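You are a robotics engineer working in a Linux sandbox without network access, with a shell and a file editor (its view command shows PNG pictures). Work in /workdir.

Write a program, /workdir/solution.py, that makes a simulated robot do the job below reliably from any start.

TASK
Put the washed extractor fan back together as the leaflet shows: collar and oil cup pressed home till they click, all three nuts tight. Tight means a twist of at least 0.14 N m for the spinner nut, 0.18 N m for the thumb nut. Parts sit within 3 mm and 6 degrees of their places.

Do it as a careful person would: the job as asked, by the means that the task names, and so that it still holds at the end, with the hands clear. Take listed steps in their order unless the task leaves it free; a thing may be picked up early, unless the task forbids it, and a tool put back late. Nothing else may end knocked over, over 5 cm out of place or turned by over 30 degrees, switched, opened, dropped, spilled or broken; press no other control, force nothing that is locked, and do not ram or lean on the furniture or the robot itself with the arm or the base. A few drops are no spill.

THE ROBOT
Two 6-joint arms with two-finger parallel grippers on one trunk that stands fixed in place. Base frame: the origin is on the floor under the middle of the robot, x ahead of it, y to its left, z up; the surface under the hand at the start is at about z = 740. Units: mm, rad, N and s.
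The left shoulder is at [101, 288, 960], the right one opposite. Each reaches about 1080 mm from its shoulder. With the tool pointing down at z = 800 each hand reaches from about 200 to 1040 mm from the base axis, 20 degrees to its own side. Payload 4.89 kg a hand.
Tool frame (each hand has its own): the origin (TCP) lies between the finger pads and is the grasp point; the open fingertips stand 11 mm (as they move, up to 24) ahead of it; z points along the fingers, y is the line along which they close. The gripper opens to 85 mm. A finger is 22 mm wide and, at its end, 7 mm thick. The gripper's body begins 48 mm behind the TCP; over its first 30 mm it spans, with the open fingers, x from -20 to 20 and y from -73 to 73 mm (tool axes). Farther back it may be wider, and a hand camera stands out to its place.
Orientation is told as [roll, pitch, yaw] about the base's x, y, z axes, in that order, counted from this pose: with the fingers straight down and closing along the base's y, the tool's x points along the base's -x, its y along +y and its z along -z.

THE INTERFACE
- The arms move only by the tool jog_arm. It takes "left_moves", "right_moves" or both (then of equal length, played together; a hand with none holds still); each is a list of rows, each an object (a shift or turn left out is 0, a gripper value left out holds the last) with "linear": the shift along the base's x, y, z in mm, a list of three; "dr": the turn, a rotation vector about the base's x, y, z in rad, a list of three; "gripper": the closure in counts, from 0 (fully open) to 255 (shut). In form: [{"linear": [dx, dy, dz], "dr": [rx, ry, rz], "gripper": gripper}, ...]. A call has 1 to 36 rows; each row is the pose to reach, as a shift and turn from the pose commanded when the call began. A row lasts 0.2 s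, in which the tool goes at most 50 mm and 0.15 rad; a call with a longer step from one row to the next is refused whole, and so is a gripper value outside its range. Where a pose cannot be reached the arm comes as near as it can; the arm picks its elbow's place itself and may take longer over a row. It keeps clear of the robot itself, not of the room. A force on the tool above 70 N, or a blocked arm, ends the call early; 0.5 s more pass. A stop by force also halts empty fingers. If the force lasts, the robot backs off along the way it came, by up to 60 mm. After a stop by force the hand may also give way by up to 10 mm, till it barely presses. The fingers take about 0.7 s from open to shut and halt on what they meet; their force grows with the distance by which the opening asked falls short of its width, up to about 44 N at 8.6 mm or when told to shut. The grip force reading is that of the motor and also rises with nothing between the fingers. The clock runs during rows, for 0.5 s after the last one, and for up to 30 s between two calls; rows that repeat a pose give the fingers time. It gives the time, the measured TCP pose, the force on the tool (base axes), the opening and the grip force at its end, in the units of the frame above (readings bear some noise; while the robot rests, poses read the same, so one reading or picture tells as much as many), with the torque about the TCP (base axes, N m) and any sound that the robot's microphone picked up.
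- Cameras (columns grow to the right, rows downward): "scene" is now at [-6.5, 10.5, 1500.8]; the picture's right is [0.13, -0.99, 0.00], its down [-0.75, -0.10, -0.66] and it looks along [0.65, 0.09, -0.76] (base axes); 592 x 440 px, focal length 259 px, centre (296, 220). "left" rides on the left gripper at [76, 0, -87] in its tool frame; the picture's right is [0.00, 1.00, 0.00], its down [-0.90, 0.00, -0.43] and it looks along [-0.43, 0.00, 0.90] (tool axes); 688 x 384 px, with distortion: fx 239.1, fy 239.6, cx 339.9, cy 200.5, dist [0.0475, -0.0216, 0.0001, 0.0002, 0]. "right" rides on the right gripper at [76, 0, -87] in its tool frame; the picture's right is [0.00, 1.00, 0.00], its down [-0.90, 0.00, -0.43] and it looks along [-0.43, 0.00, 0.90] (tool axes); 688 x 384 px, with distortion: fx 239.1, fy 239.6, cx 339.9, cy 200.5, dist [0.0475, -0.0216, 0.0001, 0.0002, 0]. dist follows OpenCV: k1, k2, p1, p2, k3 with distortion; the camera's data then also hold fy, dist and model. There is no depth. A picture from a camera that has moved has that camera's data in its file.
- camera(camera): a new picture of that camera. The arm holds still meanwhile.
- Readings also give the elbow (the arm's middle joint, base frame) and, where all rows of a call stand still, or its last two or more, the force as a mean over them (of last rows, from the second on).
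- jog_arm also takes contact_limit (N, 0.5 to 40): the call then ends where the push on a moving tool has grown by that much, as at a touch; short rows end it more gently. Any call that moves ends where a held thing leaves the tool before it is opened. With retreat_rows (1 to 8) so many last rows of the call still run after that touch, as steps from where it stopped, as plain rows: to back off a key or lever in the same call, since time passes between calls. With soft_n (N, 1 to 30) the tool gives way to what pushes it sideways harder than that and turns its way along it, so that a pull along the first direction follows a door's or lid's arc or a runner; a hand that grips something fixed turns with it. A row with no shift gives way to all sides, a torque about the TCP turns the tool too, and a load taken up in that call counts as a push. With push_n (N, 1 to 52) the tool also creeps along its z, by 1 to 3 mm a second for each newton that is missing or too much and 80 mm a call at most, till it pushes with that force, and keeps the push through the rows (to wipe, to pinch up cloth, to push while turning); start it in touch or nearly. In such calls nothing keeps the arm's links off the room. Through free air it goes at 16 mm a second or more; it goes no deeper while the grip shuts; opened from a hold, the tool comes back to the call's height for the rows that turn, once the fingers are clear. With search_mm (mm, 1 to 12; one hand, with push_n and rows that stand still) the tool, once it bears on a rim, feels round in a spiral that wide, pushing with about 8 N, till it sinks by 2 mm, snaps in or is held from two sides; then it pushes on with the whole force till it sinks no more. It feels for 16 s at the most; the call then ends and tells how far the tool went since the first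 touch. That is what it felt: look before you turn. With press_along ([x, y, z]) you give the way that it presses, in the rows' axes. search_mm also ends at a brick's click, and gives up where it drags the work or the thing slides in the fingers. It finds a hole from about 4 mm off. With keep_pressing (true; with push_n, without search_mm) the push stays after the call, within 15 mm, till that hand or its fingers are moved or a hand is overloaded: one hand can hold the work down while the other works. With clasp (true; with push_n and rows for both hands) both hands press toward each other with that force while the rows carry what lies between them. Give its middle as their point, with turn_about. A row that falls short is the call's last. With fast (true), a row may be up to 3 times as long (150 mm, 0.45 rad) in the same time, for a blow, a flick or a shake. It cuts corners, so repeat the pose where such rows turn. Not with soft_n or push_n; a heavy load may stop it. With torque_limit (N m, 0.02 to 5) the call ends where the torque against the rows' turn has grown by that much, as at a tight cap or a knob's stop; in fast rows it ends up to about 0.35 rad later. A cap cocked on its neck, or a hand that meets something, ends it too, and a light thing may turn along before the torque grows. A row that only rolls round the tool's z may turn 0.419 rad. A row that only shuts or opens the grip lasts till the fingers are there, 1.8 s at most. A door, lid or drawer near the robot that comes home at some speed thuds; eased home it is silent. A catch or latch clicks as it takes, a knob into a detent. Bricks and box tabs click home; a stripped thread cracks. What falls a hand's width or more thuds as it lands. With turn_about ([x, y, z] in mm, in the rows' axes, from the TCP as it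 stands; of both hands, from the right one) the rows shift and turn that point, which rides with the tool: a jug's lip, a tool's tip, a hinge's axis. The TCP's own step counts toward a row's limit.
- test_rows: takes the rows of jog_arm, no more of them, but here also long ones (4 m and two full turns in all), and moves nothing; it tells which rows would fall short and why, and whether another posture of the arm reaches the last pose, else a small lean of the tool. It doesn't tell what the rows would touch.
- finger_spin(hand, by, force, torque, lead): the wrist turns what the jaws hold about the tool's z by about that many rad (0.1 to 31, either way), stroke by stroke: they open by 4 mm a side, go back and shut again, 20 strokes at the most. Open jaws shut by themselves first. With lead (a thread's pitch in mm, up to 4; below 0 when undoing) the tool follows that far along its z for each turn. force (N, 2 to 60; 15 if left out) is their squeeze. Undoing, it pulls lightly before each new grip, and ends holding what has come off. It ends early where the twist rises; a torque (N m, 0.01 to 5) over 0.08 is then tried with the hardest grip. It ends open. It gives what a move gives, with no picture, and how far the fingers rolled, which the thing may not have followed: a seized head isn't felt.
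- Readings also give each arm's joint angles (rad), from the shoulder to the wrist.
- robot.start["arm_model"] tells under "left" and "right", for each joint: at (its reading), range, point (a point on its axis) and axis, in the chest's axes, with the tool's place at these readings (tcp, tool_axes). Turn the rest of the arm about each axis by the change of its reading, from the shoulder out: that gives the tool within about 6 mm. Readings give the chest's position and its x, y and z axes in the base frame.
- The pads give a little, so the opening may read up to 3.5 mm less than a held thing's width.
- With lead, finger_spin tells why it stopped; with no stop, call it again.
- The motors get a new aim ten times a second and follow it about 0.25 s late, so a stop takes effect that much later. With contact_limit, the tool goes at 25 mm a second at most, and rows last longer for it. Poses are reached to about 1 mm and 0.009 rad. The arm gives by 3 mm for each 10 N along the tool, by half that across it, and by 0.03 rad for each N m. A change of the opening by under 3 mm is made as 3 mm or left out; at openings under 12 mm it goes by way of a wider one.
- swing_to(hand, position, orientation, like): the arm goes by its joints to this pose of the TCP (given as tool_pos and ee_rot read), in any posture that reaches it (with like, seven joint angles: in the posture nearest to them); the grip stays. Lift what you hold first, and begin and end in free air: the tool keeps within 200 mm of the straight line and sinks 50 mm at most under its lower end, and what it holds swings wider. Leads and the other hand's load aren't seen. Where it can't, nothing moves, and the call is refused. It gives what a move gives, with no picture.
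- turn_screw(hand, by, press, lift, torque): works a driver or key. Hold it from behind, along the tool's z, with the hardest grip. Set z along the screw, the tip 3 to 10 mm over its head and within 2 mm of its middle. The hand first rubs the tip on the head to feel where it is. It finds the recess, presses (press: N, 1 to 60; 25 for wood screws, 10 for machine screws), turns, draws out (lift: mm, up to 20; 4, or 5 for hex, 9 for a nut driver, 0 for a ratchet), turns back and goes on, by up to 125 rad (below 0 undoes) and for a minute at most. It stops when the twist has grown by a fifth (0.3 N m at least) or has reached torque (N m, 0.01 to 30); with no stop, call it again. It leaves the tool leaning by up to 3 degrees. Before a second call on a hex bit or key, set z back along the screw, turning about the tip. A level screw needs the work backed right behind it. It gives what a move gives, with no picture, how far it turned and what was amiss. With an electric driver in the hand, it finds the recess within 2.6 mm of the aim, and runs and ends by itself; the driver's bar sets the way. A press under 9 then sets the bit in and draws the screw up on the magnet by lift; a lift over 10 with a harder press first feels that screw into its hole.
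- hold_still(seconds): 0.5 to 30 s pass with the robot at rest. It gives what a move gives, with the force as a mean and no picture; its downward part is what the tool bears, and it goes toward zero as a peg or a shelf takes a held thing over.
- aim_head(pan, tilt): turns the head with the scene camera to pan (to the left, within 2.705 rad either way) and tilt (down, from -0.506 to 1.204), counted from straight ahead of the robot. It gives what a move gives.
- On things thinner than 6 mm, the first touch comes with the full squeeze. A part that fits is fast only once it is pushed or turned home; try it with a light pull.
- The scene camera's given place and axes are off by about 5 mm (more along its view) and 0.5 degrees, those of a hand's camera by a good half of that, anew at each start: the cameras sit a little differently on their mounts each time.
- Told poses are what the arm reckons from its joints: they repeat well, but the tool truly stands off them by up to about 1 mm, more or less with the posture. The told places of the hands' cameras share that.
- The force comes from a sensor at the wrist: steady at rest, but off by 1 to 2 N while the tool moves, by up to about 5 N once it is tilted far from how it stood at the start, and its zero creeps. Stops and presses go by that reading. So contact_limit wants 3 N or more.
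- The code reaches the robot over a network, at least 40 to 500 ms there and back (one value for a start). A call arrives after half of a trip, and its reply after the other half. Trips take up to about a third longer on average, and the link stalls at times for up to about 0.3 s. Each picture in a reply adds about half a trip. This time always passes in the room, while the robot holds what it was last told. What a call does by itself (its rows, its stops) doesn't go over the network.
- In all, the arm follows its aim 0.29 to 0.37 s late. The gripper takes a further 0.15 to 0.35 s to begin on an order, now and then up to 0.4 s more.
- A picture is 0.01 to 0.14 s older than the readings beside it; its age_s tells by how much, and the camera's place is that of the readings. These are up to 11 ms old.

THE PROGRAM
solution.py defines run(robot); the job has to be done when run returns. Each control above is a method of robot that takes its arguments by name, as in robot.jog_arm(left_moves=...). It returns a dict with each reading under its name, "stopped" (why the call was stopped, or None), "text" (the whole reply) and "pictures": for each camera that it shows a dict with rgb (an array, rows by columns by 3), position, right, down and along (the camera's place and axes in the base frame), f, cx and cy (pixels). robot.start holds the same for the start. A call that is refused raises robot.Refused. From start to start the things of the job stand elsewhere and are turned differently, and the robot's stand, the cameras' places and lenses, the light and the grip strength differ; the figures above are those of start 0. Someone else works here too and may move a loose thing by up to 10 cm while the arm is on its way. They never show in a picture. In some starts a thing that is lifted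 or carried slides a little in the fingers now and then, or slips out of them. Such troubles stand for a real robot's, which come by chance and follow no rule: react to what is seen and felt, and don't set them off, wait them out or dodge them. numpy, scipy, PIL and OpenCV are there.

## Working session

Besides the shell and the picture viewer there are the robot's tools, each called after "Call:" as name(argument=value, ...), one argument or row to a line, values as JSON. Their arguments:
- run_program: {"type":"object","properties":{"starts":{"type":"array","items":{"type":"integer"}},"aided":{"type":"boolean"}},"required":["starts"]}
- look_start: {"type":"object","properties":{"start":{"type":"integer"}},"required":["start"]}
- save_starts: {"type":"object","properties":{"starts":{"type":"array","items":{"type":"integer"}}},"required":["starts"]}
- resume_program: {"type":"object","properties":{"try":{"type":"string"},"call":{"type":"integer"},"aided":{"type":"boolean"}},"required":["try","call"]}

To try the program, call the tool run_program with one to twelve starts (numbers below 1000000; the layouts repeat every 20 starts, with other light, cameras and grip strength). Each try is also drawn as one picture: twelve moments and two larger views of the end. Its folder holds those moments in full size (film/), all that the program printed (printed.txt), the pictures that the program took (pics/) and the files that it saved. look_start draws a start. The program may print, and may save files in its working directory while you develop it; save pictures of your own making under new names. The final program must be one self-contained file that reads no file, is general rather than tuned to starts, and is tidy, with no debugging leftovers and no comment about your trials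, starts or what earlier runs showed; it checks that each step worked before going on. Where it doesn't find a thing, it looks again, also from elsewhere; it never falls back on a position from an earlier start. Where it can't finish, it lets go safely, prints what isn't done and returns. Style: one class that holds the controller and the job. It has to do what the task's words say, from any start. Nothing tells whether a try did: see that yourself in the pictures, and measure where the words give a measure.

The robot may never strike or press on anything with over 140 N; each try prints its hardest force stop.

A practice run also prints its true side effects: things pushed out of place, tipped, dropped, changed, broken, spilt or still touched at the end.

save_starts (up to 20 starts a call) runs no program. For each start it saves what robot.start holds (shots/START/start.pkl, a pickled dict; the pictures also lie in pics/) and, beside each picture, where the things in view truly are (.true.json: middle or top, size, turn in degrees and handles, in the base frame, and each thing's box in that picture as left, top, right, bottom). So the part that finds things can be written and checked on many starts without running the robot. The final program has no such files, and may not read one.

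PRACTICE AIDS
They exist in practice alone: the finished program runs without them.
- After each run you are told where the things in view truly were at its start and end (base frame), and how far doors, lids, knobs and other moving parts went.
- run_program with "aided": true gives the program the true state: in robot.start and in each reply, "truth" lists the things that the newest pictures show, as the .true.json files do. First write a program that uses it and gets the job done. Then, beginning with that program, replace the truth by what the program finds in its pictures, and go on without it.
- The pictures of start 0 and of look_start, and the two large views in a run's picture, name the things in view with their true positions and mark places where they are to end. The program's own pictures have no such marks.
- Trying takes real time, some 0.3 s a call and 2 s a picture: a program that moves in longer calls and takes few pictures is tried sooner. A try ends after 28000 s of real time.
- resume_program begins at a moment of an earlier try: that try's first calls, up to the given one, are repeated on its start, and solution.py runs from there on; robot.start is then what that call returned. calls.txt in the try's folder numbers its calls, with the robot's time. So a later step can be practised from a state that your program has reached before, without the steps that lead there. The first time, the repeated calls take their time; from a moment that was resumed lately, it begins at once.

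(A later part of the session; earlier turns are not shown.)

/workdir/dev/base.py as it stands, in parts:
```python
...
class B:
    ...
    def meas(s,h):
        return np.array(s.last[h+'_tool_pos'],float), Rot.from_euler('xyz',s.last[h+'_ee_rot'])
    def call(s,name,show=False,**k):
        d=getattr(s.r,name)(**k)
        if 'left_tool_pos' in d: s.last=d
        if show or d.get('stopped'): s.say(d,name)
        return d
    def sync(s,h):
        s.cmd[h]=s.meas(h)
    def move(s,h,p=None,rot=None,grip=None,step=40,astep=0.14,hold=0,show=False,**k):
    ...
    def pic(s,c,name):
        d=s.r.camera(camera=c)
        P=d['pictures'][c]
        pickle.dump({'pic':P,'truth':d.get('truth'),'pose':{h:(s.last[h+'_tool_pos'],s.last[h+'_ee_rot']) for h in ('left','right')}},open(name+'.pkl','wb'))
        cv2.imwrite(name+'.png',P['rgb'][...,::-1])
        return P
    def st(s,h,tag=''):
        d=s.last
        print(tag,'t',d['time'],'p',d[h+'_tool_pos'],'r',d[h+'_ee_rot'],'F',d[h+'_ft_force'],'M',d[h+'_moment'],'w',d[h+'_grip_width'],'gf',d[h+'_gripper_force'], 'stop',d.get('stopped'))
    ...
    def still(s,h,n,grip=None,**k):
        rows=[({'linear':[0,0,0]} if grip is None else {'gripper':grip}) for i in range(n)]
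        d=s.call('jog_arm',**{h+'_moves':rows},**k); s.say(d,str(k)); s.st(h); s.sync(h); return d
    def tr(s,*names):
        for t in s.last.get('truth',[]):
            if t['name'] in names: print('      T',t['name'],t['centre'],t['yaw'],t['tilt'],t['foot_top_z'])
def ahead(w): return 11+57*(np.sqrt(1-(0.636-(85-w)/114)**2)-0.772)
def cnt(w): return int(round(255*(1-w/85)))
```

```bash
cd /workdir; d=$(ls -d runs/* | tail -1); cat $d/printed.txt; tail -3 $d/calls.txt; cat > dev/mont.py <<'EOF'
import cv2,numpy as np,sys
d=sys.argv[1];names=sys.argv[2:]
ims=[cv2.putText(cv2.imread(f'{d}/{n}.png')[::-1,::-1].copy(),n,(5,375),0,.7,(0,0,255),2) for n in names]
while len(ims)%3: ims.append(np.zeros_like(ims[0]))
cv2.imwrite('/tmp/b.png',np.vstack([np.hstack(ims[i:i+3]) for i in range(0,len(ims),3)]))
EOF
python3 dev/mont.py $d c0 c1 c2 c3 c4 c6 p0 p1 p2
```

```text
above t 5.9 p [672.9, -84.8, 849.8] r [0.0, -0.002, 0.002] F [0.1, 0.1, 0.2] M [0.01, 0.0, -0.02] w 50.4 gf 0.0 stop None
at t 9.5 p [674.2, -84.7, 765.4] r [-0.002, 0.003, 0.0] F [0.1, 0.1, 0.1] M [-0.01, 0.03, 0.0] w 50.4 gf 0.1 stop None
    {} [] {'left_mean force': [0.62, 0.09, 0.3], 'right_mean force': [0.1, 0.06, 0.46]}
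 t 11.2 p [674.2, -84.9, 765.3] r [0.002, 0.003, 0.002] F [0.3, -0.2, 0.4] M [0.03, 0.06, -0.01] w 27.6 gf 44.1 stop None
lift t 15.0 p [672.8, -84.7, 879.7] r [0.003, -0.002, 0.003] F [0.1, 0.1, -0.1] M [-0.02, 0.03, 0.0] w 27.6 gf 43.8 stop None
over t 22.6 p [646.5, 121.4, 857.9] r [0.003, 0.007, -0.005] F [0.0, 0.2, 0.5] M [-0.03, 0.01, -0.01] w 27.6 gf 43.8 stop None
    jog_arm ["stopped in row 5 (right hand): the force on the tool changed by as much as was asked; the commanded pose now lies on the row's line, as far along as the tool got"] {'stopped in row 5 (right hand)': "the force on the tool changed by as much as was asked; the commanded pose now lies on the row's line, as far along as the tool got"}
     ["stopped in row 5 (right hand): the force on the tool changed by as much as was asked; the commanded pose now lies on the row's line, as far along as the tool got"] {'stopped in row 5 (right hand)': "the force on the tool changed by as much as was asked; the commanded pose now lies on the row's line, as far along as the tool got"}
down t 24.5 p [646.8, 121.6, 849.9] r [0.003, 0.007, -0.005] F [-0.2, -0.1, -0.5] M [0.04, -0.02, -0.01] w 27.6 gf 43.6 stop stopped in row 5 (right hand): the force on the tool changed by as much as was asked; the commanded pose now lies on the row's line, as far along as the tool got
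      T fan frame [647.0, 122.0, 785.0] -97.0 0 [740.0, 829.0]
      T shaft collar [646.0, 121.0, 830.0] 140.0 0 [824.0, 837.0]
    {'push_n': 6} [] {'left_mean force': [0.6, -0.29, 0.05], 'right_mean force': [3.19, 0.42, 2.68]}
 t 27.0 p [647.0, 121.7, 841.9] r [0.005, 0.001, -0.005] F [3.0, 0.0, 6.0] M [0.02, -0.03, 0.01] w 27.6 gf 44.1 stop None
    {'push_n': 10} [] {'left_mean force': [0.74, -0.42, 0.02], 'right_mean force': [4.11, 0.59, 2.5]}
 t 29.3 p [647.1, 121.8, 828.3] r [0.004, 0.003, -0.005] F [4.3, 0.5, 2.5] M [0.0, -0.04, -0.01] w 27.6 gf 43.7 stop None
    {'push_n': 15} [] {'left_mean force': [0.75, -0.42, 0.06], 'right_mean force': [4.57, 0.49, 2.18]}
 t 31.6 p [647.1, 121.8, 805.2] r [0.004, 0.003, -0.005] F [4.7, 0.9, 1.8] M [0.01, -0.06, 0.01] w 27.6 gf 43.5 stop None
    {'push_n': 20} [] {'left_mean force': [0.74, -0.46, 0.14], 'right_mean force': [1.67, -1.61, 15.45]}
 t 34.0 p [647.2, 122.0, 800.5] r [0.004, 0.001, -0.005] F [1.0, -2.3, 19.0] M [-0.04, 0.04, -0.01] w 27.6 gf 43.3 stop None
    {'push_n': 30} ['heard: snap'] {'left_mean force': [0.74, -0.44, 0.12], 'right_mean force': [-1.43, -3.95, 27.57], 'heard': 'snap'}
 t 36.3 p [647.2, 122.0, 798.6] r [0.004, 0.0, -0.004] F [-2.0, -4.4, 29.9] M [-0.15, 0.1, 0.04] w 27.2 gf 43.7 stop None
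      T fan frame [647.0, 122.0, 785.0] -97.0 0 [740.0, 829.0]
      T shaft collar [647.0, 122.0, 780.0] 138.0 0 [774.0, 786.0]
    {} [] {'left_mean force': [0.77, 0.0, 0.05], 'right_mean force': [0.15, 0.22, 0.39]}
 t 39.3 p [647.2, 122.0, 798.6] r [0.001, 0.0, -0.003] F [-0.2, 0.0, 0.1] M [-0.01, -0.04, -0.01] w 50.0 gf 0.1 stop None
      T fan frame [647.0, 122.0, 785.0] -97.0 0 [740.0, 829.0]
      T shaft collar [647.0, 122.0, 780.0] 137.0 0 [774.0, 786.0]
    jog_arm ["stopped in row 14 (right hand): the force on the tool changed by as much as was asked; the commanded pose now lies on the row's line, as far along as the tool got"] {'stopped in row 14 (right hand)': "the force on the tool changed by as much as was asked; the commanded pose now lies on the row's line, as far along as the tool got"}
     ["stopped in row 14 (right hand): the force on the tool changed by as much as was asked; the commanded pose now lies on the row's line, as far along as the tool got"] {'stopped in row 14 (right hand)': "the force on the tool changed by as much as was asked; the commanded pose now lies on the row's line, as far along as the tool got"}
down t 68.6 p [672.1, -233.8, 777.8] r [0.0, 0.0, -0.003] F [-0.1, 0.1, 0.9] M [-0.02, 0.0, -0.02] w 55.3 gf 0.3 stop stopped in row 14 (right hand): the force on the tool changed by as much as was asked; the commanded pose now lies on the row's line, as far along as the tool got
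      T fan propeller [673.0, -232.0, 756.0] -38.0 1 [738.0, 775.0]
51 65.2 s jog_arm
52 68.6 s jog_arm
53 68.7 s camera
```

View /tmp/b.png

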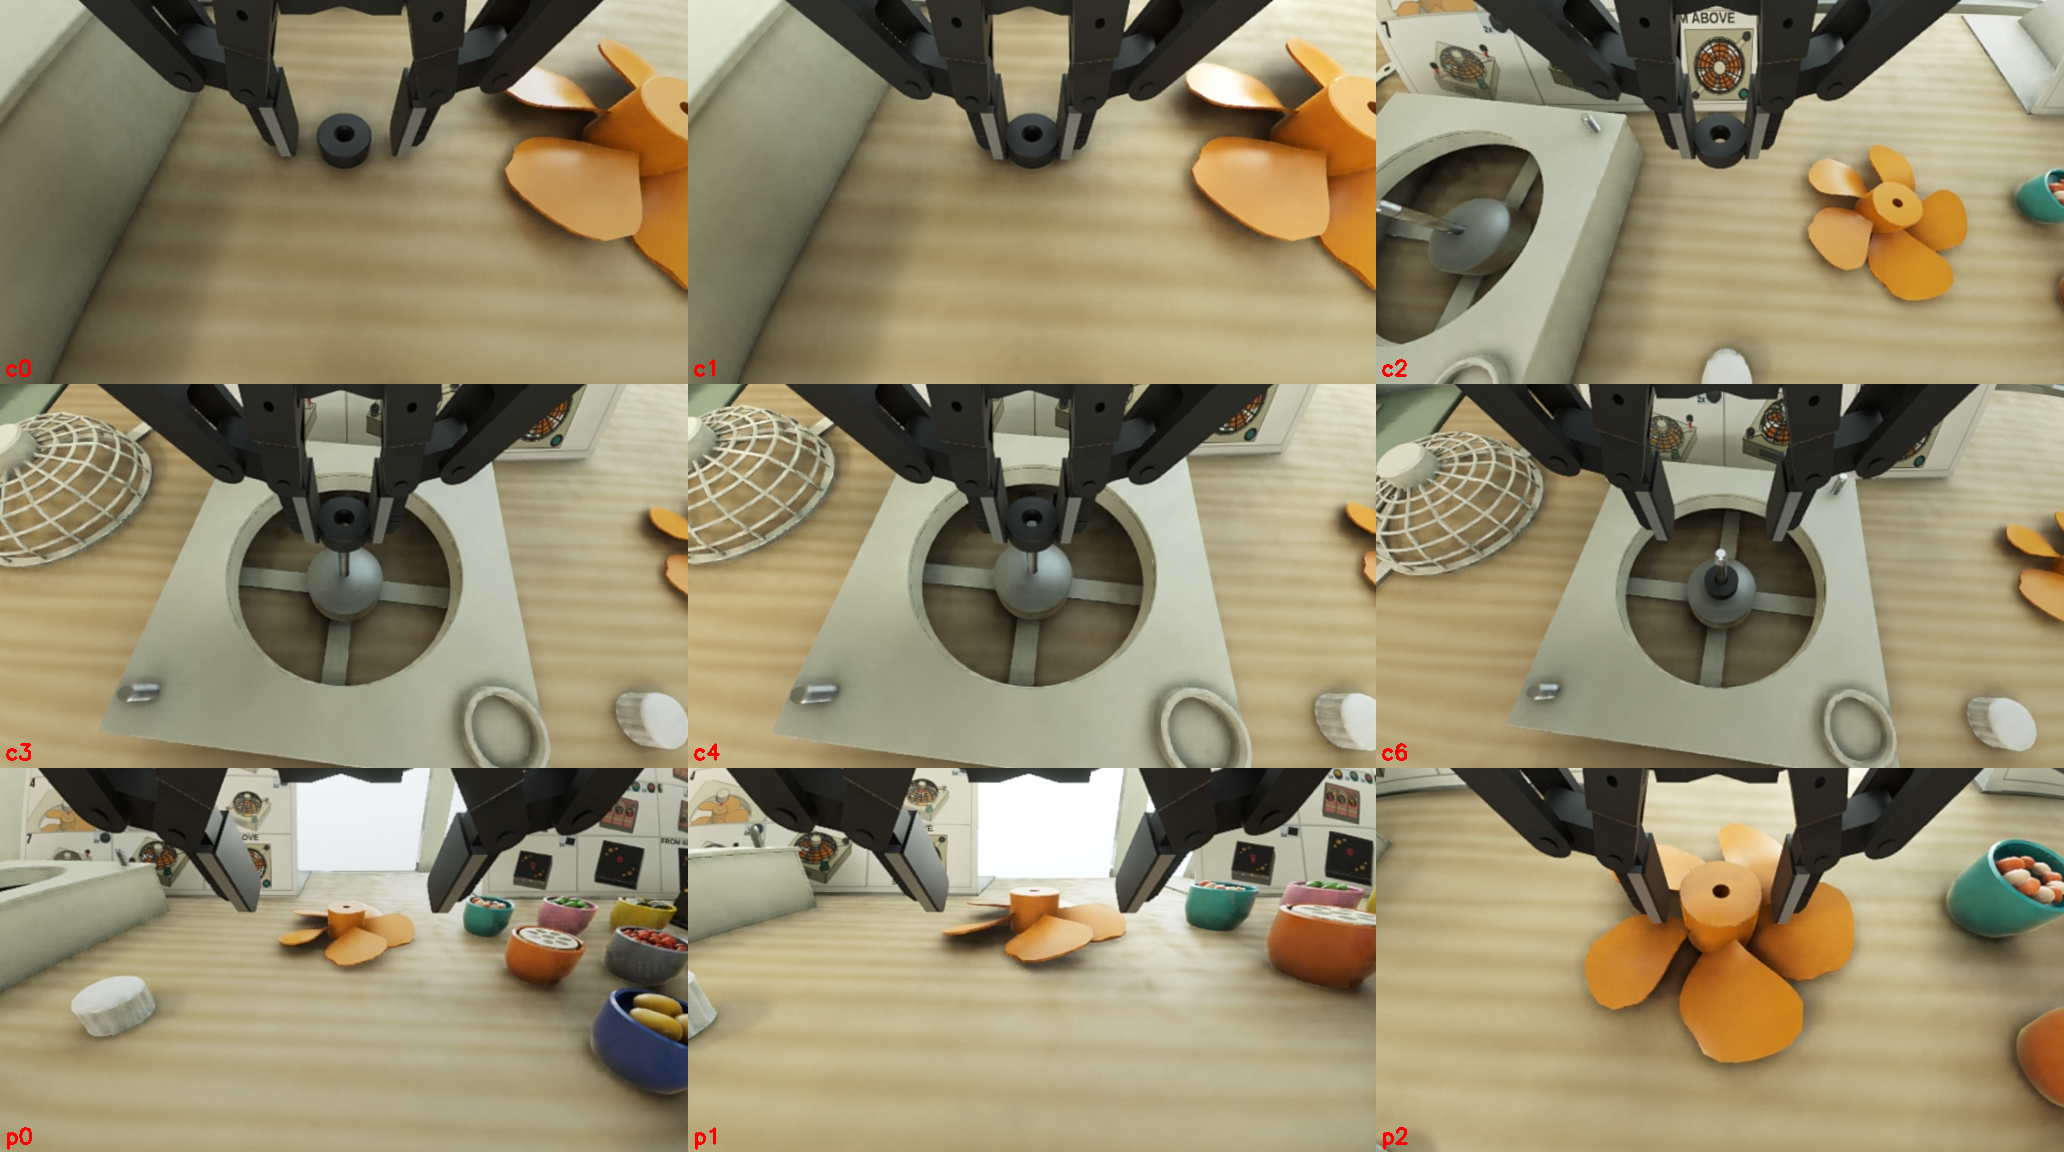

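```bash
cd /workdir; cat > dev/e4.py <<'EOF'
def run(robot):
    b=B(robot); h='right'
    b.move('left',[500,550,1100])
    def rep(tag):
        p,r=b.meas(h); print(tag,'cmd',b.cmd[h][0].round(2),'err',(p-b.cmd[h][0]).round(2),'rot',(r*b.cmd[h][1].inv()).as_rotvec().round(4),b.last['time'])
    for p in ([646,122,900],[646,122,860],[500,0,860],[646,122,860],[700,200,860],[646,122,860]):
        b.move(h,p,[0,0,0]);rep('mv')
        b.move(h);rep('  again')
        b.call('hold_still',seconds=1.5);rep('  hold')
    for ax in (0,1):
      for sg in (1,-1):
        for i in range(7):
            p=b.cmd[h][0].copy();p[ax]+=sg*.25;b.move(h,p);rep('step')
    for i in range(6):
        p=b.cmd[h][0].copy();p[2]-=2;b.move(h,p);rep('down')
    for i in range(4):
        b.move(h,[646+10*np.cos(i*1.57),122+10*np.sin(i*1.57),900]);b.move(h,[646,122,900]);rep('ab');b.move(h,[646,122,860],step=8);rep('  slow')
EOF
cat dev/base.py dev/e4.py > solution.py
```

```text
(no output)
```

Call:
run_program(
  starts=[0],
)

```text
start 0: the program ran to its end; ended at 76 s after 65 calls; force stops 0; side effects: none; picture: runs/005_start0/film.png
truly, at the start (base frame, mm): fan frame middle [647.0, 122.0, 785.0], turned -97.0 degrees; fan propeller middle [674.0, -232.0, 756.0], turned -38.0 degrees; fan guard middle [757.0, 420.0, 774.0], turned 107.0 degrees; shaft collar middle [673.0, -85.0, 746.0], turned 141.0 degrees; spinner nut middle [546.0, -89.0, 753.0], turned 32.0 degrees; oil cup middle [434.0, 109.0, 755.0], turned 35.0 degrees; thumb nut middle [480.0, 244.0, 750.0], turned 180.0 degrees; thumb nut middle [409.0, 314.0, 750.0], turned 56.0 degrees; brass nut middle [507.0, 610.0, 749.0], turned -90.0 degrees; brass nut middle [587.0, 610.0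, 749.0], turned -90.0 degrees; leaflet middle [893.0, 54.0, 873.0], turned -89.0 degrees; cross bar middle [547.0, 680.0, 748.0], turned 0.0 degrees
truly, at the end (base frame, mm): fan frame middle [647.0, 122.0, 785.0], turned -97.0 degrees; fan propeller middle [674.0, -232.0, 756.0], turned -38.0 degrees; fan guard middle [757.0, 420.0, 774.0], turned 107.0 degrees; shaft collar middle [673.0, -85.0, 746.0], turned 141.0 degrees; spinner nut middle [546.0, -89.0, 753.0], turned 32.0 degrees; oil cup middle [434.0, 109.0, 755.0], turned 35.0 degrees; thumb nut middle [480.0, 244.0, 750.0], turned 180.0 degrees; thumb nut middle [409.0, 314.0, 750.0], turned 56.0 degrees; leaflet middle [893.0, 54.0, 873.0], turned -89.0 degrees; brass nut middle [507.0, 610.0, 749.0], turned -90.0 degrees; brass nut middle [587.0, 610.0, 749.0], turned -90.0 degrees; cross bar middle [547.0, 680.0, 748.0], turned 0.0 degrees; radish round middle [422.0, 796.0, 757.0], turned -90.0 degrees
2.  860. ] err [-0.5  0.  -0.1] rot [ 0.    -0.002  0.   ] 40.1
step cmd [646.25 122.   860.  ] err [-0.25  0.   -0.1 ] rot [ 0.    -0.002  0.   ] 41.1
step cmd [646. 122. 860.] err [ 0.   0.  -0.1] rot [ 0.    -0.002  0.   ] 42.0
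step cmd [646.   122.25 860.  ] err [ 0.   -0.25 -0.1 ] rot [ 0.    -0.002  0.   ] 42.9
step cmd [646.  122.5 860. ] err [ 0.  -0.5 -0.1] rot [ 0.    -0.002  0.   ] 43.9
step cmd [646.   122.75 860.  ] err [-0.1   0.15 -0.1 ] rot [ 0.    -0.002  0.   ] 44.8
step cmd [646. 123. 860.] err [-0.1 -0.1 -0.2] rot [ 0.    -0.002  0.   ] 45.7
step cmd [646.   123.25 860.  ] err [-0.1  -0.35 -0.2 ] rot [ 0.    -0.002  0.   ] 46.6
step cmd [646.  123.5 860. ] err [-0.1 -0.6 -0.2] rot [ 0.    -0.002  0.   ] 47.5
step cmd [646.   123.75 860.  ] err [-0.1  -0.85 -0.2 ] rot [ 0.    -0.002  0.   ] 48.5
step cmd [646.  123.5 860. ] err [-0.1 -0.6 -0.2] rot [ 0.    -0.002  0.   ] 49.4
step cmd [646.   123.25 860.  ] err [-0.1  -0.35 -0.2 ] rot [ 0.    -0.002  0.   ] 50.3
step cmd [646. 123. 860.] err [-0.1 -0.1 -0.2] rot [ 0.    -0.002  0.   ] 51.2
step cmd [646.   122.75 860.  ] err [-0.1   0.15 -0.2 ] rot [ 0.    -0.002  0.   ] 52.2
step cmd [646.  122.5 860. ] err [-0.1  0.4 -0.2] rot [ 0.    -0.002  0.   ] 53.1
step cmd [646.   122.25 860.  ] err [-0.1  -0.25 -0.4 ] rot [ 0.    -0.002  0.   ] 54.0
step cmd [646. 122. 860.] err [-0.1  0.  -0.3] rot [ 0.    -0.002  0.   ] 54.9
down cmd [646. 122. 858.] err [-0.1  0.  -0.3] rot [ 0.    -0.002  0.   ] 55.9
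down cmd [646. 122. 856.] err [-0.2  0.1 -0.3] rot [ 0.    -0.002  0.   ] 56.8
down cmd [646. 122. 854.] err [ 0.  -0.1 -0.6] rot [ 0.    -0.002  0.   ] 57.7
down cmd [646. 122. 852.] err [-0.2 -0.4 -0.1] rot [ 0.    -0.002  0.   ] 58.6
down cmd [646. 122. 850.] err [-0.2  0.1 -0.3] rot [ 0.    -0.002  0.   ] 59.5
down cmd [646. 122. 848.] err [-0.2 -0.1 -0.2] rot [ 0.    -0.002  0.   ] 60.5
ab cmd [646. 122. 900.] err [ 0.1 -0.3  0. ] rot [ 0.    -0.002  0.   ] 62.5
  slow cmd [646. 122. 860.] err [0.  0.1 0.3] rot [ 0.    -0.002  0.   ] 64.2
ab cmd [646. 122. 900.] err [-0.4  0.6 -0.5] rot [ 0.    -0.002  0.   ] 66.3
  slow cmd [646. 122. 860.] err [0.  0.  0.2] rot [ 0.    -0.002  0.   ] 68.0
ab cmd [646. 122. 900.] err [-0.2 -0.4  0.2] rot [0. 0. 0.] 70.1
  slow cmd [646. 122. 860.] err [-0.2 -0.1  0.3] rot [ 0.    -0.002  0.   ] 71.8
ab cmd [646. 122. 900.] err [-0.6 -0.4  0.2] rot [-0.002  0.     0.   ] 73.9
  slow cmd [646. 122. 860.] err [-0.2 -0.1 -0.1] rot [ 0.    -0.002  0.   ] 75.6
```

```bash
cd /workdir; d=$(ls -d runs/* | tail -1); cat $d/printed.txt
```

```text
mv cmd [646. 122. 900.] err [-0.2  0.2 -0.3] rot [-0.003  0.     0.   ] 3.6
  again cmd [646. 122. 900.] err [-0.1  0.  -0.3] rot [ 0.    -0.002  0.   ] 4.5
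  hold cmd [646. 122. 900.] err [-0.1  0.  -0.3] rot [ 0.    -0.002  0.   ] 6.7
mv cmd [646. 122. 860.] err [0.3 0.3 0.6] rot [ 0.    -0.002  0.   ] 7.6
  again cmd [646. 122. 860.] err [0.2 0.2 0.3] rot [ 0.    -0.002  0.   ] 8.6
  hold cmd [646. 122. 860.] err [0.2 0.2 0.2] rot [ 0.    -0.002  0.   ] 10.7
mv cmd [500.   0. 860.] err [-1.   0.1  0. ] rot [ 0.004 -0.004  0.   ] 12.5
  again cmd [500.   0. 860.] err [-0.7  0.4  0. ] rot [ 0.    -0.002  0.   ] 13.4
  hold cmd [500.   0. 860.] err [-0.7  0.4  0. ] rot [ 0.    -0.002  0.   ] 15.5
mv cmd [646. 122. 860.] err [-0.4 -0.2 -0.2] rot [-0.002  0.001  0.   ] 17.2
  again cmd [646. 122. 860.] err [-0.3 -0.2 -0.2] rot [ 0.    -0.002  0.   ] 18.2
  hold cmd [646. 122. 860.] err [-0.3 -0.2 -0.2] rot [ 0.    -0.002  0.   ] 20.3
mv cmd [700. 200. 860.] err [-0.1 -0.5 -0.6] rot [-0.002  0.     0.   ] 21.6
  again cmd [700. 200. 860.] err [-0.2  0.1  0.3] rot [ 0.    -0.002  0.   ] 22.6
  hold cmd [700. 200. 860.] err [-0.2  0.   0.3] rot [ 0.    -0.002  0.   ] 24.7
mv cmd [646. 122. 860.] err [-0.3 -0.6 -0.7] rot [ 0.001 -0.004  0.   ] 26.0
  again cmd [646. 122. 860.] err [-0.1 -0.2 -0.3] rot [ 0.    -0.002  0.   ] 26.9
  hold cmd [646. 122. 860.] err [-0.1 -0.2 -0.3] rot [ 0.    -0.002  0.   ] 29.0
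step cmd [646.25 122.   860.  ] err [-0.35 -0.2  -0.3 ] rot [ 0.    -0.002  0.   ] 30.0
step cmd [646.5 122.  860. ] err [-0.6 -0.2 -0.3] rot [ 0.    -0.002  0.   ] 30.9
step cmd [646.75 122.   860.  ] err [-0.85 -0.3  -0.3 ] rot [ 0.    -0.002  0.   ] 31.8
step cmd [647. 122. 860.] err [ 0.1  0.1 -0.1] rot [ 0.    -0.002  0.   ] 32.8
step cmd [647.25 122.   860.  ] err [-0.15  0.1  -0.2 ] rot [ 0.    -0.002  0.   ] 33.7
step cmd [647.5 122.  860. ] err [-0.4  0.1 -0.2] rot [ 0.    -0.002  0.   ] 34.6
step cmd [647.75 122.   860.  ] err [-0.65  0.1  -0.2 ] rot [ 0.    -0.002  0.   ] 35.5
step cmd [647.5 122.  860. ] err [-0.4  0.1 -0.2] rot [ 0.    -0.002  0.   ] 36.4
step cmd [647.25 122.   860.  ] err [-0.15  0.1  -0.2 ] rot [ 0.    -0.002  0.   ] 37.4
step cmd [647. 122. 860.] err [ 0.1  0.1 -0.2] rot [ 0.    -0.002  0.   ] 38.3
step cmd [646.75 122.   860.  ] err [ 0.35  0.1  -0.2 ] rot [ 0.    -0.002  0.   ] 39.2
step cmd [646.5 122.  860. ] err [-0.5  0.  -0.1] rot [ 0.    -0.002  0.   ] 40.1
step cmd [646.25 122.   860.  ] err [-0.25  0.   -0.1 ] rot [ 0.    -0.002  0.   ] 41.1
step cmd [646. 122. 860.] err [ 0.   0.  -0.1] rot [ 0.    -0.002  0.   ] 42.0
step cmd [646.   122.25 860.  ] err [ 0.   -0.25 -0.1 ] rot [ 0.    -0.002  0.   ] 42.9
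step cmd [646.  122.5 860. ] err [ 0.  -0.5 -0.1] rot [ 0.    -0.002  0.   ] 43.9
step cmd [646.   122.75 860.  ] err [-0.1   0.15 -0.1 ] rot [ 0.    -0.002  0.   ] 44.8
step cmd [646. 123. 860.] err [-0.1 -0.1 -0.2] rot [ 0.    -0.002  0.   ] 45.7
step cmd [646.   123.25 860.  ] err [-0.1  -0.35 -0.2 ] rot [ 0.    -0.002  0.   ] 46.6
step cmd [646.  123.5 860. ] err [-0.1 -0.6 -0.2] rot [ 0.    -0.002  0.   ] 47.5
step cmd [646.   123.75 860.  ] err [-0.1  -0.85 -0.2 ] rot [ 0.    -0.002  0.   ] 48.5
step cmd [646.  123.5 860. ] err [-0.1 -0.6 -0.2] rot [ 0.    -0.002  0.   ] 49.4
step cmd [646.   123.25 860.  ] err [-0.1  -0.35 -0.2 ] rot [ 0.    -0.002  0.   ] 50.3
step cmd [646. 123. 860.] err [-0.1 -0.1 -0.2] rot [ 0.    -0.002  0.   ] 51.2
step cmd [646.   122.75 860.  ] err [-0.1   0.15 -0.2 ] rot [ 0.    -0.002  0.   ] 52.2
step cmd [646.  122.5 860. ] err [-0.1  0.4 -0.2] rot [ 0.    -0.002  0.   ] 53.1
step cmd [646.   122.25 860.  ] err [-0.1  -0.25 -0.4 ] rot [ 0.    -0.002  0.   ] 54.0
step cmd [646. 122. 860.] err [-0.1  0.  -0.3] rot [ 0.    -0.002  0.   ] 54.9
down cmd [646. 122. 858.] err [-0.1  0.  -0.3] rot [ 0.    -0.002  0.   ] 55.9
down cmd [646. 122. 856.] err [-0.2  0.1 -0.3] rot [ 0.    -0.002  0.   ] 56.8
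down cmd [646. 122. 854.] err [ 0.  -0.1 -0.6] rot [ 0.    -0.002  0.   ] 57.7
down cmd [646. 122. 852.] err [-0.2 -0.4 -0.1] rot [ 0.    -0.002  0.   ] 58.6
down cmd [646. 122. 850.] err [-0.2  0.1 -0.3] rot [ 0.    -0.002  0.   ] 59.5
down cmd [646. 122. 848.] err [-0.2 -0.1 -0.2] rot [ 0.    -0.002  0.   ] 60.5
ab cmd [646. 122. 900.] err [ 0.1 -0.3  0. ] rot [ 0.    -0.002  0.   ] 62.5
  slow cmd [646. 122. 860.] err [0.  0.1 0.3] rot [ 0.    -0.002  0.   ] 64.2
ab cmd [646. 122. 900.] err [-0.4  0.6 -0.5] rot [ 0.    -0.002  0.   ] 66.3
  slow cmd [646. 122. 860.] err [0.  0.  0.2] rot [ 0.    -0.002  0.   ] 68.0
ab cmd [646. 122. 900.] err [-0.2 -0.4  0.2] rot [0. 0. 0.] 70.1
  slow cmd [646. 122. 860.] err [-0.2 -0.1  0.3] rot [ 0.    -0.002  0.   ] 71.8
ab cmd [646. 122. 900.] err [-0.6 -0.4  0.2] rot [-0.002  0.     0.   ] 73.9
  slow cmd [646. 122. 860.] err [-0.2 -0.1 -0.1] rot [ 0.    -0.002  0.   ] 75.6
```

```bash
cd /workdir; cat >> dev/base.py <<'EOF'
def settle(b,h,p,yaw=0,grip=None):
    p=np.array(p,float)
    b.move(h,p+[0,0,14],[0,0,yaw],grip); b.move(h,p+[0,0,7],[0,0,yaw],step=3.5,hold=1); b.sync(h); b.move(h,p,[0,0,yaw],step=3.5,hold=1)
def pick(b,h,xy,ztip,w,yaw=0):
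    b.move(h,[*b.cmd[h][0][:2],910]);b.move(h,[*xy,910],[0,0,yaw],cnt(w+20))
    settle(b,h,[*xy,ztip+ahead(w)],yaw); b.st(h,'at')
    b.still(h,1,255)
    b.move(h,[*xy,910]);b.st(h,'lift')
_say=B.say
def say(s,d,tag=''):
    keep=[l[:200] for l in d['text'].split('\n') if not any(l.startswith(w) for w in ('left_','right_','chest','head pan','time')) and 'joints allow' not in l and 'truth' not in l]
    print('   ',tag,keep,[v for k,v in d.items() if k.endswith('mean force')])
B.say=say
EOF
cat > dev/e5.py <<'EOF'
def run(robot):
    b=B(robot)
    h='right'; C=[646.5,122.0]
    b.move('left',[500,550,1100])
    pick(b,h,[673.4,-84.7],741.5,28)
    b.move(h,[*C,910]);settle(b,h,[*C,858]);b.st(h,'over')
    d=b.move(h,[*C,790],step=5,contact_limit=8);b.st(h,'down')
    b.still(h,10,push_n=32)
    b.still(h,2,cnt(50))
    pick(b,h,[672.2,-233.8],760.5,39);b.pic(h,'p0');b.tr('fan propeller')
    b.move(h,[*C,910]);b.pic(h,'p1');z=829+20.5+ahead(39)+5;settle(b,h,[*C,z]);b.st(h,'over');b.pic(h,'p2')
    d=b.move(h,[*C,z-55],step=5,contact_limit=5);b.st(h,'down');b.pic(h,'p3');b.tr('fan propeller')
    b.still(h,6,push_n=8)
    b.still(h,2,cnt(55))
    b.move(h,[*C,910]);b.pic(h,'p4');b.tr('fan propeller','fan frame')
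    pick(b,h,[546,-89],746,32);b.pic(h,'s0');b.tr('spinner nut')
    b.move(h,[*C,910]);z=829+6+ahead(32)+5;settle(b,h,[*C,z]);b.st(h,'over');b.pic(h,'s1')
    d=b.move(h,[*C,z-25],step=2,contact_limit=4);b.st(h,'down');b.pic(h,'s2');b.tr('spinner nut')
    b.still(h,6,push_n=6);b.pic(h,'s3');b.tr('spinner nut')
    for i in range(5):
        d=b.call('finger_spin',hand=h,by=6.28,force=15,torque=0.18,lead=1.25,show=True);b.st(h);b.pic(h,f's{4+i}');b.tr('spinner nut','fan propeller','fan frame')
        if 'twist' in d['text']: break
EOF
cat dev/base.py dev/e5.py > solution.py
```

```text
(no output)
```

Call:
run_program(
  starts=[0],
  aided=true,
)

```text
start 0: the program ran to its end; ended at 231 s after 62 calls; force stops 0; side effects: none; picture: runs/006_start0/film.png
truly, at the start (base frame, mm): fan frame middle [647.0, 122.0, 785.0], turned -97.0 degrees; fan propeller middle [674.0, -232.0, 756.0], turned -38.0 degrees; fan guard middle [757.0, 420.0, 774.0], turned 107.0 degrees; shaft collar middle [673.0, -85.0, 746.0], turned 141.0 degrees; spinner nut middle [546.0, -89.0, 753.0], turned 32.0 degrees; oil cup middle [434.0, 109.0, 755.0], turned 35.0 degrees; thumb nut middle [480.0, 244.0, 750.0], turned 180.0 degrees; thumb nut middle [409.0, 314.0, 750.0], turned 56.0 degrees; brass nut middle [507.0, 610.0, 749.0], turned -90.0 degrees; brass nut middle [587.0, 610.0, 749.0], turned -90.0 degrees; leaflet middle [893.0, 54.0, 873.0], turned -89.0 degrees; cross bar middle [547.0, 680.0, 748.0], turned 0.0 degrees
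truly, at the end (base frame, mm): fan frame middle [647.0, 122.0, 785.0], turned -97.0 degrees; fan propeller middle [648.0, 123.0, 802.0], turned -39.0 degrees; fan guard middle [757.0, 420.0, 774.0], turned 107.0 degrees; shaft collar middle [647.0, 122.0, 780.0], turned 134.0 degrees; spinner nut middle [647.0, 122.0, 832.0], turned 35.0 degrees; oil cup middle [434.0, 109.0, 755.0], turned 35.0 degrees; thumb nut middle [480.0, 244.0, 750.0], turned 180.0 degrees; thumb nut middle [409.0, 314.0, 750.0], turned 56.0 degrees; leaflet middle [893.0, 54.0, 873.0], turned -89.0 degrees; brass nut middle [507.0, 610.0, 749.0], turned -90.0 degrees; brass nut middle [587.0, 610.0, 749.0], turned -90.0 degrees; cross bar middle [547.0, 680.0, 748.0], turned 0.0 degrees; radish round middle [422.0, 796.0, 757.0], turned -90.0 degrees
force on the tool changed by as much as was asked; the commanded pose now lies on the row's line, as far along as the tool got
      T spinner nut [647.0, 122.0, 838.0] 32.0 0 [826.0, 851.0]
    {'push_n': 6} [] [[1.46, 0.17, 0.3], [-3.12, -1.66, 5.3]]
 t 74.3 p [646.1, 122.0, 855.7] r [0.0, -0.004, -0.003] F [-3.4, -1.8, 4.6] M [-0.02, 0.13, -0.01] w 32.9 gf 43.4 stop None
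      T spinner nut [647.0, 122.0, 838.0] 32.0 0 [826.0, 851.0]
    finger_spin ['fingers rolled: 6.283', 'strokes: 4'] [[1.49, 0.3, 0.44], [-0.04, -0.1, 0.08]]
 t 104.7 p [647.0, 121.8, 854.7] r [-0.002, 0.002, 0.0] F [0.1, 0.3, 0.2] M [-0.03, 0.01, -0.02] w 48.8 gf 0.0 stop None
      T fan frame [647.0, 122.0, 785.0] -97.0 0 [740.0, 829.0]
      T fan propeller [648.0, 123.0, 802.0] -39.0 0 [786.0, 818.0]
      T spinner nut [647.0, 122.0, 837.0] 32.0 0 [825.0, 850.0]
    finger_spin ['fingers rolled: 6.283', 'strokes: 4'] [[1.17, 0.53, 0.36], [-0.14, -0.3, 0.4]]
 t 135.3 p [646.8, 122.1, 853.8] r [0.005, 0.01, -0.002] F [0.0, 0.2, 0.3] M [0.01, 0.04, -0.01] w 48.8 gf 0.0 stop None
      T fan frame [647.0, 122.0, 785.0] -97.0 0 [740.0, 829.0]
      T fan propeller [648.0, 123.0, 802.0] -39.0 0 [786.0, 818.0]
      T spinner nut [647.0, 122.0, 836.0] 32.0 0 [823.0, 848.0]
    finger_spin ['fingers rolled: 6.283', 'strokes: 4'] [[1.15, 0.47, 0.23], [-0.07, 0.25, 0.42]]
 t 166.2 p [647.1, 121.6, 853.0] r [0.023, 0.015, 0.002] F [0.1, 0.1, 0.6] M [-0.02, 0.02, -0.01] w 48.8 gf 0.0 stop None
      T fan frame [647.0, 122.0, 785.0] -97.0 0 [740.0, 829.0]
      T fan propeller [648.0, 123.0, 802.0] -39.0 0 [786.0, 818.0]
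      T spinner nut [647.0, 122.0, 835.0] 33.0 0 [822.0, 847.0]
    finger_spin ['fingers rolled: 6.283', 'strokes: 4'] [[0.41, 0.12, 0.45], [-0.43, -0.42, 0.29]]
 t 198.2 p [646.7, 121.6, 852.3] r [0.016, 0.014, 0.0] F [0.0, -0.5, 0.4] M [0.08, 0.01, -0.01] w 48.8 gf 0.0 stop None
      T fan frame [647.0, 122.0, 785.0] -97.0 0 [740.0, 829.0]
      T fan propeller [648.0, 123.0, 802.0] -39.0 0 [786.0, 818.0]
      T spinner nut [647.0, 122.0, 833.0] 34.0 0 [821.0, 846.0]
    finger_spin ['fingers rolled: 6.283', 'strokes: 4'] [[0.57, 0.09, 0.53], [0.07, 0.08, 0.27]]
 t 230.4 p [646.9, 121.5, 851.3] r [0.019, 0.019, 0.0] F [0.1, 0.3, 0.3] M [0.0, 0.03, 0.01] w 48.8 gf 0.0 stop None
      T fan frame [647.0, 122.0, 785.0] -97.0 0 [740.0, 829.0]
      T fan propeller [648.0, 123.0, 802.0] -39.0 0 [786.0, 818.0]
      T spinner nut [647.0, 122.0, 832.0] 35.0 0 [820.0, 845.0]
```

```bash
cd /workdir; d=$(ls -d runs/* | tail -1); cut -c1-330 $d/printed.txt; tail -12 $d/calls.txt; python3 dev/mont.py $d p0 p1 p2 p3 p4 s0 s1 s2 s4
```

```text
at t 8.8 p [673.3, -83.9, 765.1] r [0.0, -0.002, 0.0] F [0.3, 0.0, 0.7] M [-0.01, 0.04, 0.0] w 48.1 gf 0.1 stop None
    {} [] [[0.42, 0.19, -0.07], [0.34, 0.0, 0.8]]
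 t 10.3 p [673.3, -83.9, 765.0] r [0.0, -0.002, 0.0] F [0.8, -0.1, 0.6] M [-0.01, 0.11, 0.01] w 27.6 gf 44.0 stop None
lift t 12.0 p [672.7, -85.1, 909.7] r [0.0, 0.003, 0.0] F [0.8, -0.5, 0.1] M [0.08, 0.14, -0.01] w 27.2 gf 43.7 stop None
over t 17.4 p [646.4, 121.2, 858.6] r [0.0, 0.002, 0.0] F [0.2, 0.0, 0.6] M [0.0, 0.03, 0.0] w 27.2 gf 43.8 stop None
    jog_arm ["stopped in row 14 (right hand): the force on the tool changed by as much as was asked; the commanded pose now lies on the row's line, as far along as the tool got"] []
down t 20.9 p [646.5, 121.8, 800.5] r [0.0, 0.003, 0.0] F [0.2, -0.1, 1.3] M [0.01, 0.02, -0.02] w 27.2 gf 43.1 stop stopped in row 14 (right hand): the force on the tool changed by as much as was asked; the commanded pose now lies on the row's line, as far along as the tool got
    {'push_n': 32} ['heard: snap'] [[0.56, 0.08, 0.02], [-6.23, -2.96, 26.32]]
 t 23.6 p [646.7, 122.1, 798.2] r [0.002, -0.002, 0.0] F [-7.4, -3.5, 31.2] M [-0.14, 0.16, -0.06] w 27.2 gf 44.1 stop None
    {} [] [[0.78, 0.23, -0.13], [0.02, 0.02, 0.23]]
 t 26.0 p [646.7, 122.1, 798.3] r [0.002, -0.002, 0.0] F [0.0, 0.3, 0.0] M [-0.03, -0.01, -0.01] w 50.0 gf 0.0 stop None
at t 35.5 p [672.3, -234.0, 780.2] r [0.007, 0.002, -0.002] F [0.1, -0.4, 0.2] M [0.08, 0.01, -0.02] w 59.3 gf 0.0 stop None
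    {} [] [[0.54, 0.24, 0.04], [0.07, -0.44, 1.31]]
 t 37.0 p [672.1, -233.3, 781.1] r [0.007, 0.002, -0.002] F [-0.5, 0.0, 2.4] M [0.03, 0.01, -0.01] w 39.5 gf 43.9 stop None
lift t 38.5 p [671.8, -234.5, 909.2] r [0.007, 0.002, -0.002] F [0.3, -0.3, -0.7] M [0.05, 0.05, -0.02] w 39.5 gf 43.8 stop None
      T fan propeller [673.0, -233.0, 884.0] -38.0 0 [868.0, 900.0]
over t 45.1 p [646.4, 122.0, 877.3] r [0.0, 0.0, -0.004] F [-0.1, 0.3, 0.0] M [-0.03, -0.01, 0.02] w 39.5 gf 44.0 stop None
    jog_arm ["stopped in row 11 (right hand): the force on the tool changed by as much as was asked; the commanded pose now lies on the row's line, as far along as the tool got"] []
down t 48.4 p [646.7, 122.2, 827.7] r [0.0, 0.0, -0.004] F [0.0, -0.3, 0.4] M [0.05, 0.02, 0.0] w 39.5 gf 44.2 stop stopped in row 11 (right hand): the force on the tool changed by as much as was asked; the commanded pose now lies on the row's line, as far along as the tool got
      T fan propeller [648.0, 123.0, 802.0] -39.0 0 [786.0, 819.0]
    {'push_n': 8} [] [[0.32, -0.12, 0.32], [-0.8, -1.53, 6.88]]
 t 50.5 p [646.7, 122.1, 827.7] r [0.002, 0.0, -0.002] F [-1.6, -1.8, 7.6] M [0.06, 0.05, 0.03] w 39.5 gf 44.2 stop None
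    {} [] [[0.42, -0.15, 0.4], [-0.11, -0.24, 0.06]]
 t 52.4 p [646.7, 122.1, 827.7] r [0.0, 0.0, -0.004] F [-0.2, 0.0, -0.1] M [0.02, -0.01, 0.0] w 55.3 gf 0.0 stop None
      T fan frame [647.0, 122.0, 785.0] -97.0 0 [740.0, 829.0]
      T fan propeller [648.0, 123.0, 802.0] -39.0 0 [786.0, 818.0]
at t 60.9 p [546.1, -89.0, 769.8] r [0.002, 0.002, -0.003] F [-0.1, 0.0, 0.3] M [0.01, -0.01, 0.0] w 52.4 gf 0.0 stop None
    {} [] [[0.68, 0.11, -0.06], [0.16, -0.1, 0.53]]
 t 63.0 p [546.1, -89.0, 769.8] r [0.002, 0.002, -0.003] F [0.2, -0.2, 0.6] M [0.06, 0.03, 0.01] w 32.9 gf 43.2 stop None
lift t 64.5 p [546.0, -89.2, 909.8] r [0.002, 0.002, -0.003] F [-0.3, 0.0, 0.1] M [-0.01, -0.03, -0.02] w 32.9 gf 43.4 stop None
      T spinner nut [547.0, -89.0, 893.0] 32.0 0 [880.0, 905.0]
over t 70.2 p [646.4, 122.5, 863.3] r [0.0, -0.004, -0.003] F [-0.1, 0.5, 0.4] M [-0.06, -0.01, 0.0] w 32.9 gf 43.2 stop None
    jog_arm ["stopped in row 6 (right hand): the force on the tool changed by as much as was asked; the commanded pose now lies on the row's line, as far along as the tool got"] []
down t 72.2 p [646.1, 122.0, 855.7] r [0.0, -0.004, -0.003] F [0.7, 0.4, 1.2] M [-0.04, 0.11, 0.0] w 32.9 gf 43.4 stop stopped in row 6 (right hand): the force on the tool changed by as much as was asked; the commanded pose now lies on the row's line, as far along as the tool got
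      T spinner nut [647.0, 122.0, 838.0] 32.0 0 [826.0, 851.0]
    {'push_n': 6} [] [[1.46, 0.17, 0.3], [-3.12, -1.66, 5.3]]
 t 74.3 p [646.1, 122.0, 855.7] r [0.0, -0.004, -0.003] F [-3.4, -1.8, 4.6] M [-0.02, 0.13, -0.01] w 32.9 gf 43.4 stop None
      T spinner nut [647.0, 122.0, 838.0] 32.0 0 [826.0, 851.0]
    finger_spin ['fingers rolled: 6.283', 'strokes: 4'] [[1.49, 0.3, 0.44], [-0.04, -0.1, 0.08]]
 t 104.7 p [647.0, 121.8, 854.7] r [-0.002, 0.002, 0.0] F [0.1, 0.3, 0.2] M [-0.03, 0.01, -0.02] w 48.8 gf 0.0 stop None
      T fan frame [647.0, 122.0, 785.0] -97.0 0 [740.0, 829.0]
      T fan propeller [648.0, 123.0, 802.0] -39.0 0 [786.0, 818.0]
      T spinner nut [647.0, 122.0, 837.0] 32.0 0 [825.0, 850.0]
    finger_spin ['fingers rolled: 6.283', 'strokes: 4'] [[1.17, 0.53, 0.36], [-0.14, -0.3, 0.4]]
 t 135.3 p [646.8, 122.1, 853.8] r [0.005, 0.01, -0.002] F [0.0, 0.2, 0.3] M [0.01, 0.04, -0.01] w 48.8 gf 0.0 stop None
      T fan frame [647.0, 122.0, 785.0] -97.0 0 [740.0, 829.0]
      T fan propeller [648.0, 123.0, 802.0] -39.0 0 [786.0, 818.0]
      T spinner nut [647.0, 122.0, 836.0] 32.0 0 [823.0, 848.0]
    finger_spin ['fingers rolled: 6.283', 'strokes: 4'] [[1.15, 0.47, 0.23], [-0.07, 0.25, 0.42]]
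 t 166.2 p [647.1, 121.6, 853.0] r [0.023, 0.015, 0.002] F [0.1, 0.1, 0.6] M [-0.02, 0.02, -0.01] w 48.8 gf 0.0 stop None
      T fan frame [647.0, 122.0, 785.0] -97.0 0 [740.0, 829.0]
      T fan propeller [648.0, 123.0, 802.0] -39.0 0 [786.0, 818.0]
      T spinner nut [647.0, 122.0, 835.0] 33.0 0 [822.0, 847.0]
    finger_spin ['fingers rolled: 6.283', 'strokes: 4'] [[0.41, 0.12, 0.45], [-0.43, -0.42, 0.29]]
 t 198.2 p [646.7, 121.6, 852.3] r [0.016, 0.014, 0.0] F [0.0, -0.5, 0.4] M [0.08, 0.01, -0.01] w 48.8 gf 0.0 stop None
      T fan frame [647.0, 122.0, 785.0] -97.0 0 [740.0, 829.0]
      T fan propeller [648.0, 123.0, 802.0] -39.0 0 [786.0, 818.0]
      T spinner nut [647.0, 122.0, 833.0] 34.0 0 [821.0, 846.0]
    finger_spin ['fingers rolled: 6.283', 'strokes: 4'] [[0.57, 0.09, 0.53], [0.07, 0.08, 0.27]]
 t 230.4 p [646.9, 121.5, 851.3] r [0.019, 0.019, 0.0] F [0.1, 0.3, 0.3] M [0.0, 0.03, 0.01] w 48.8 gf 0.0 stop None
      T fan frame [647.0, 122.0, 785.0] -97.0 0 [740.0, 829.0]
      T fan propeller [648.0, 123.0, 802.0] -39.0 0 [786.0, 818.0]
      T spinner nut [647.0, 122.0, 832.0] 35.0 0 [820.0, 845.0]
51 74.3 s jog_arm
52 74.5 s camera
53 104.7 s finger_spin
54 104.8 s camera
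55 135.3 s finger_spin
56 135.4 s camera
57 166.2 s finger_spin
58 166.4 s camera
59 198.2 s finger_spin
60 198.3 s camera
61 230.4 s finger_spin
62 230.5 s camera
```

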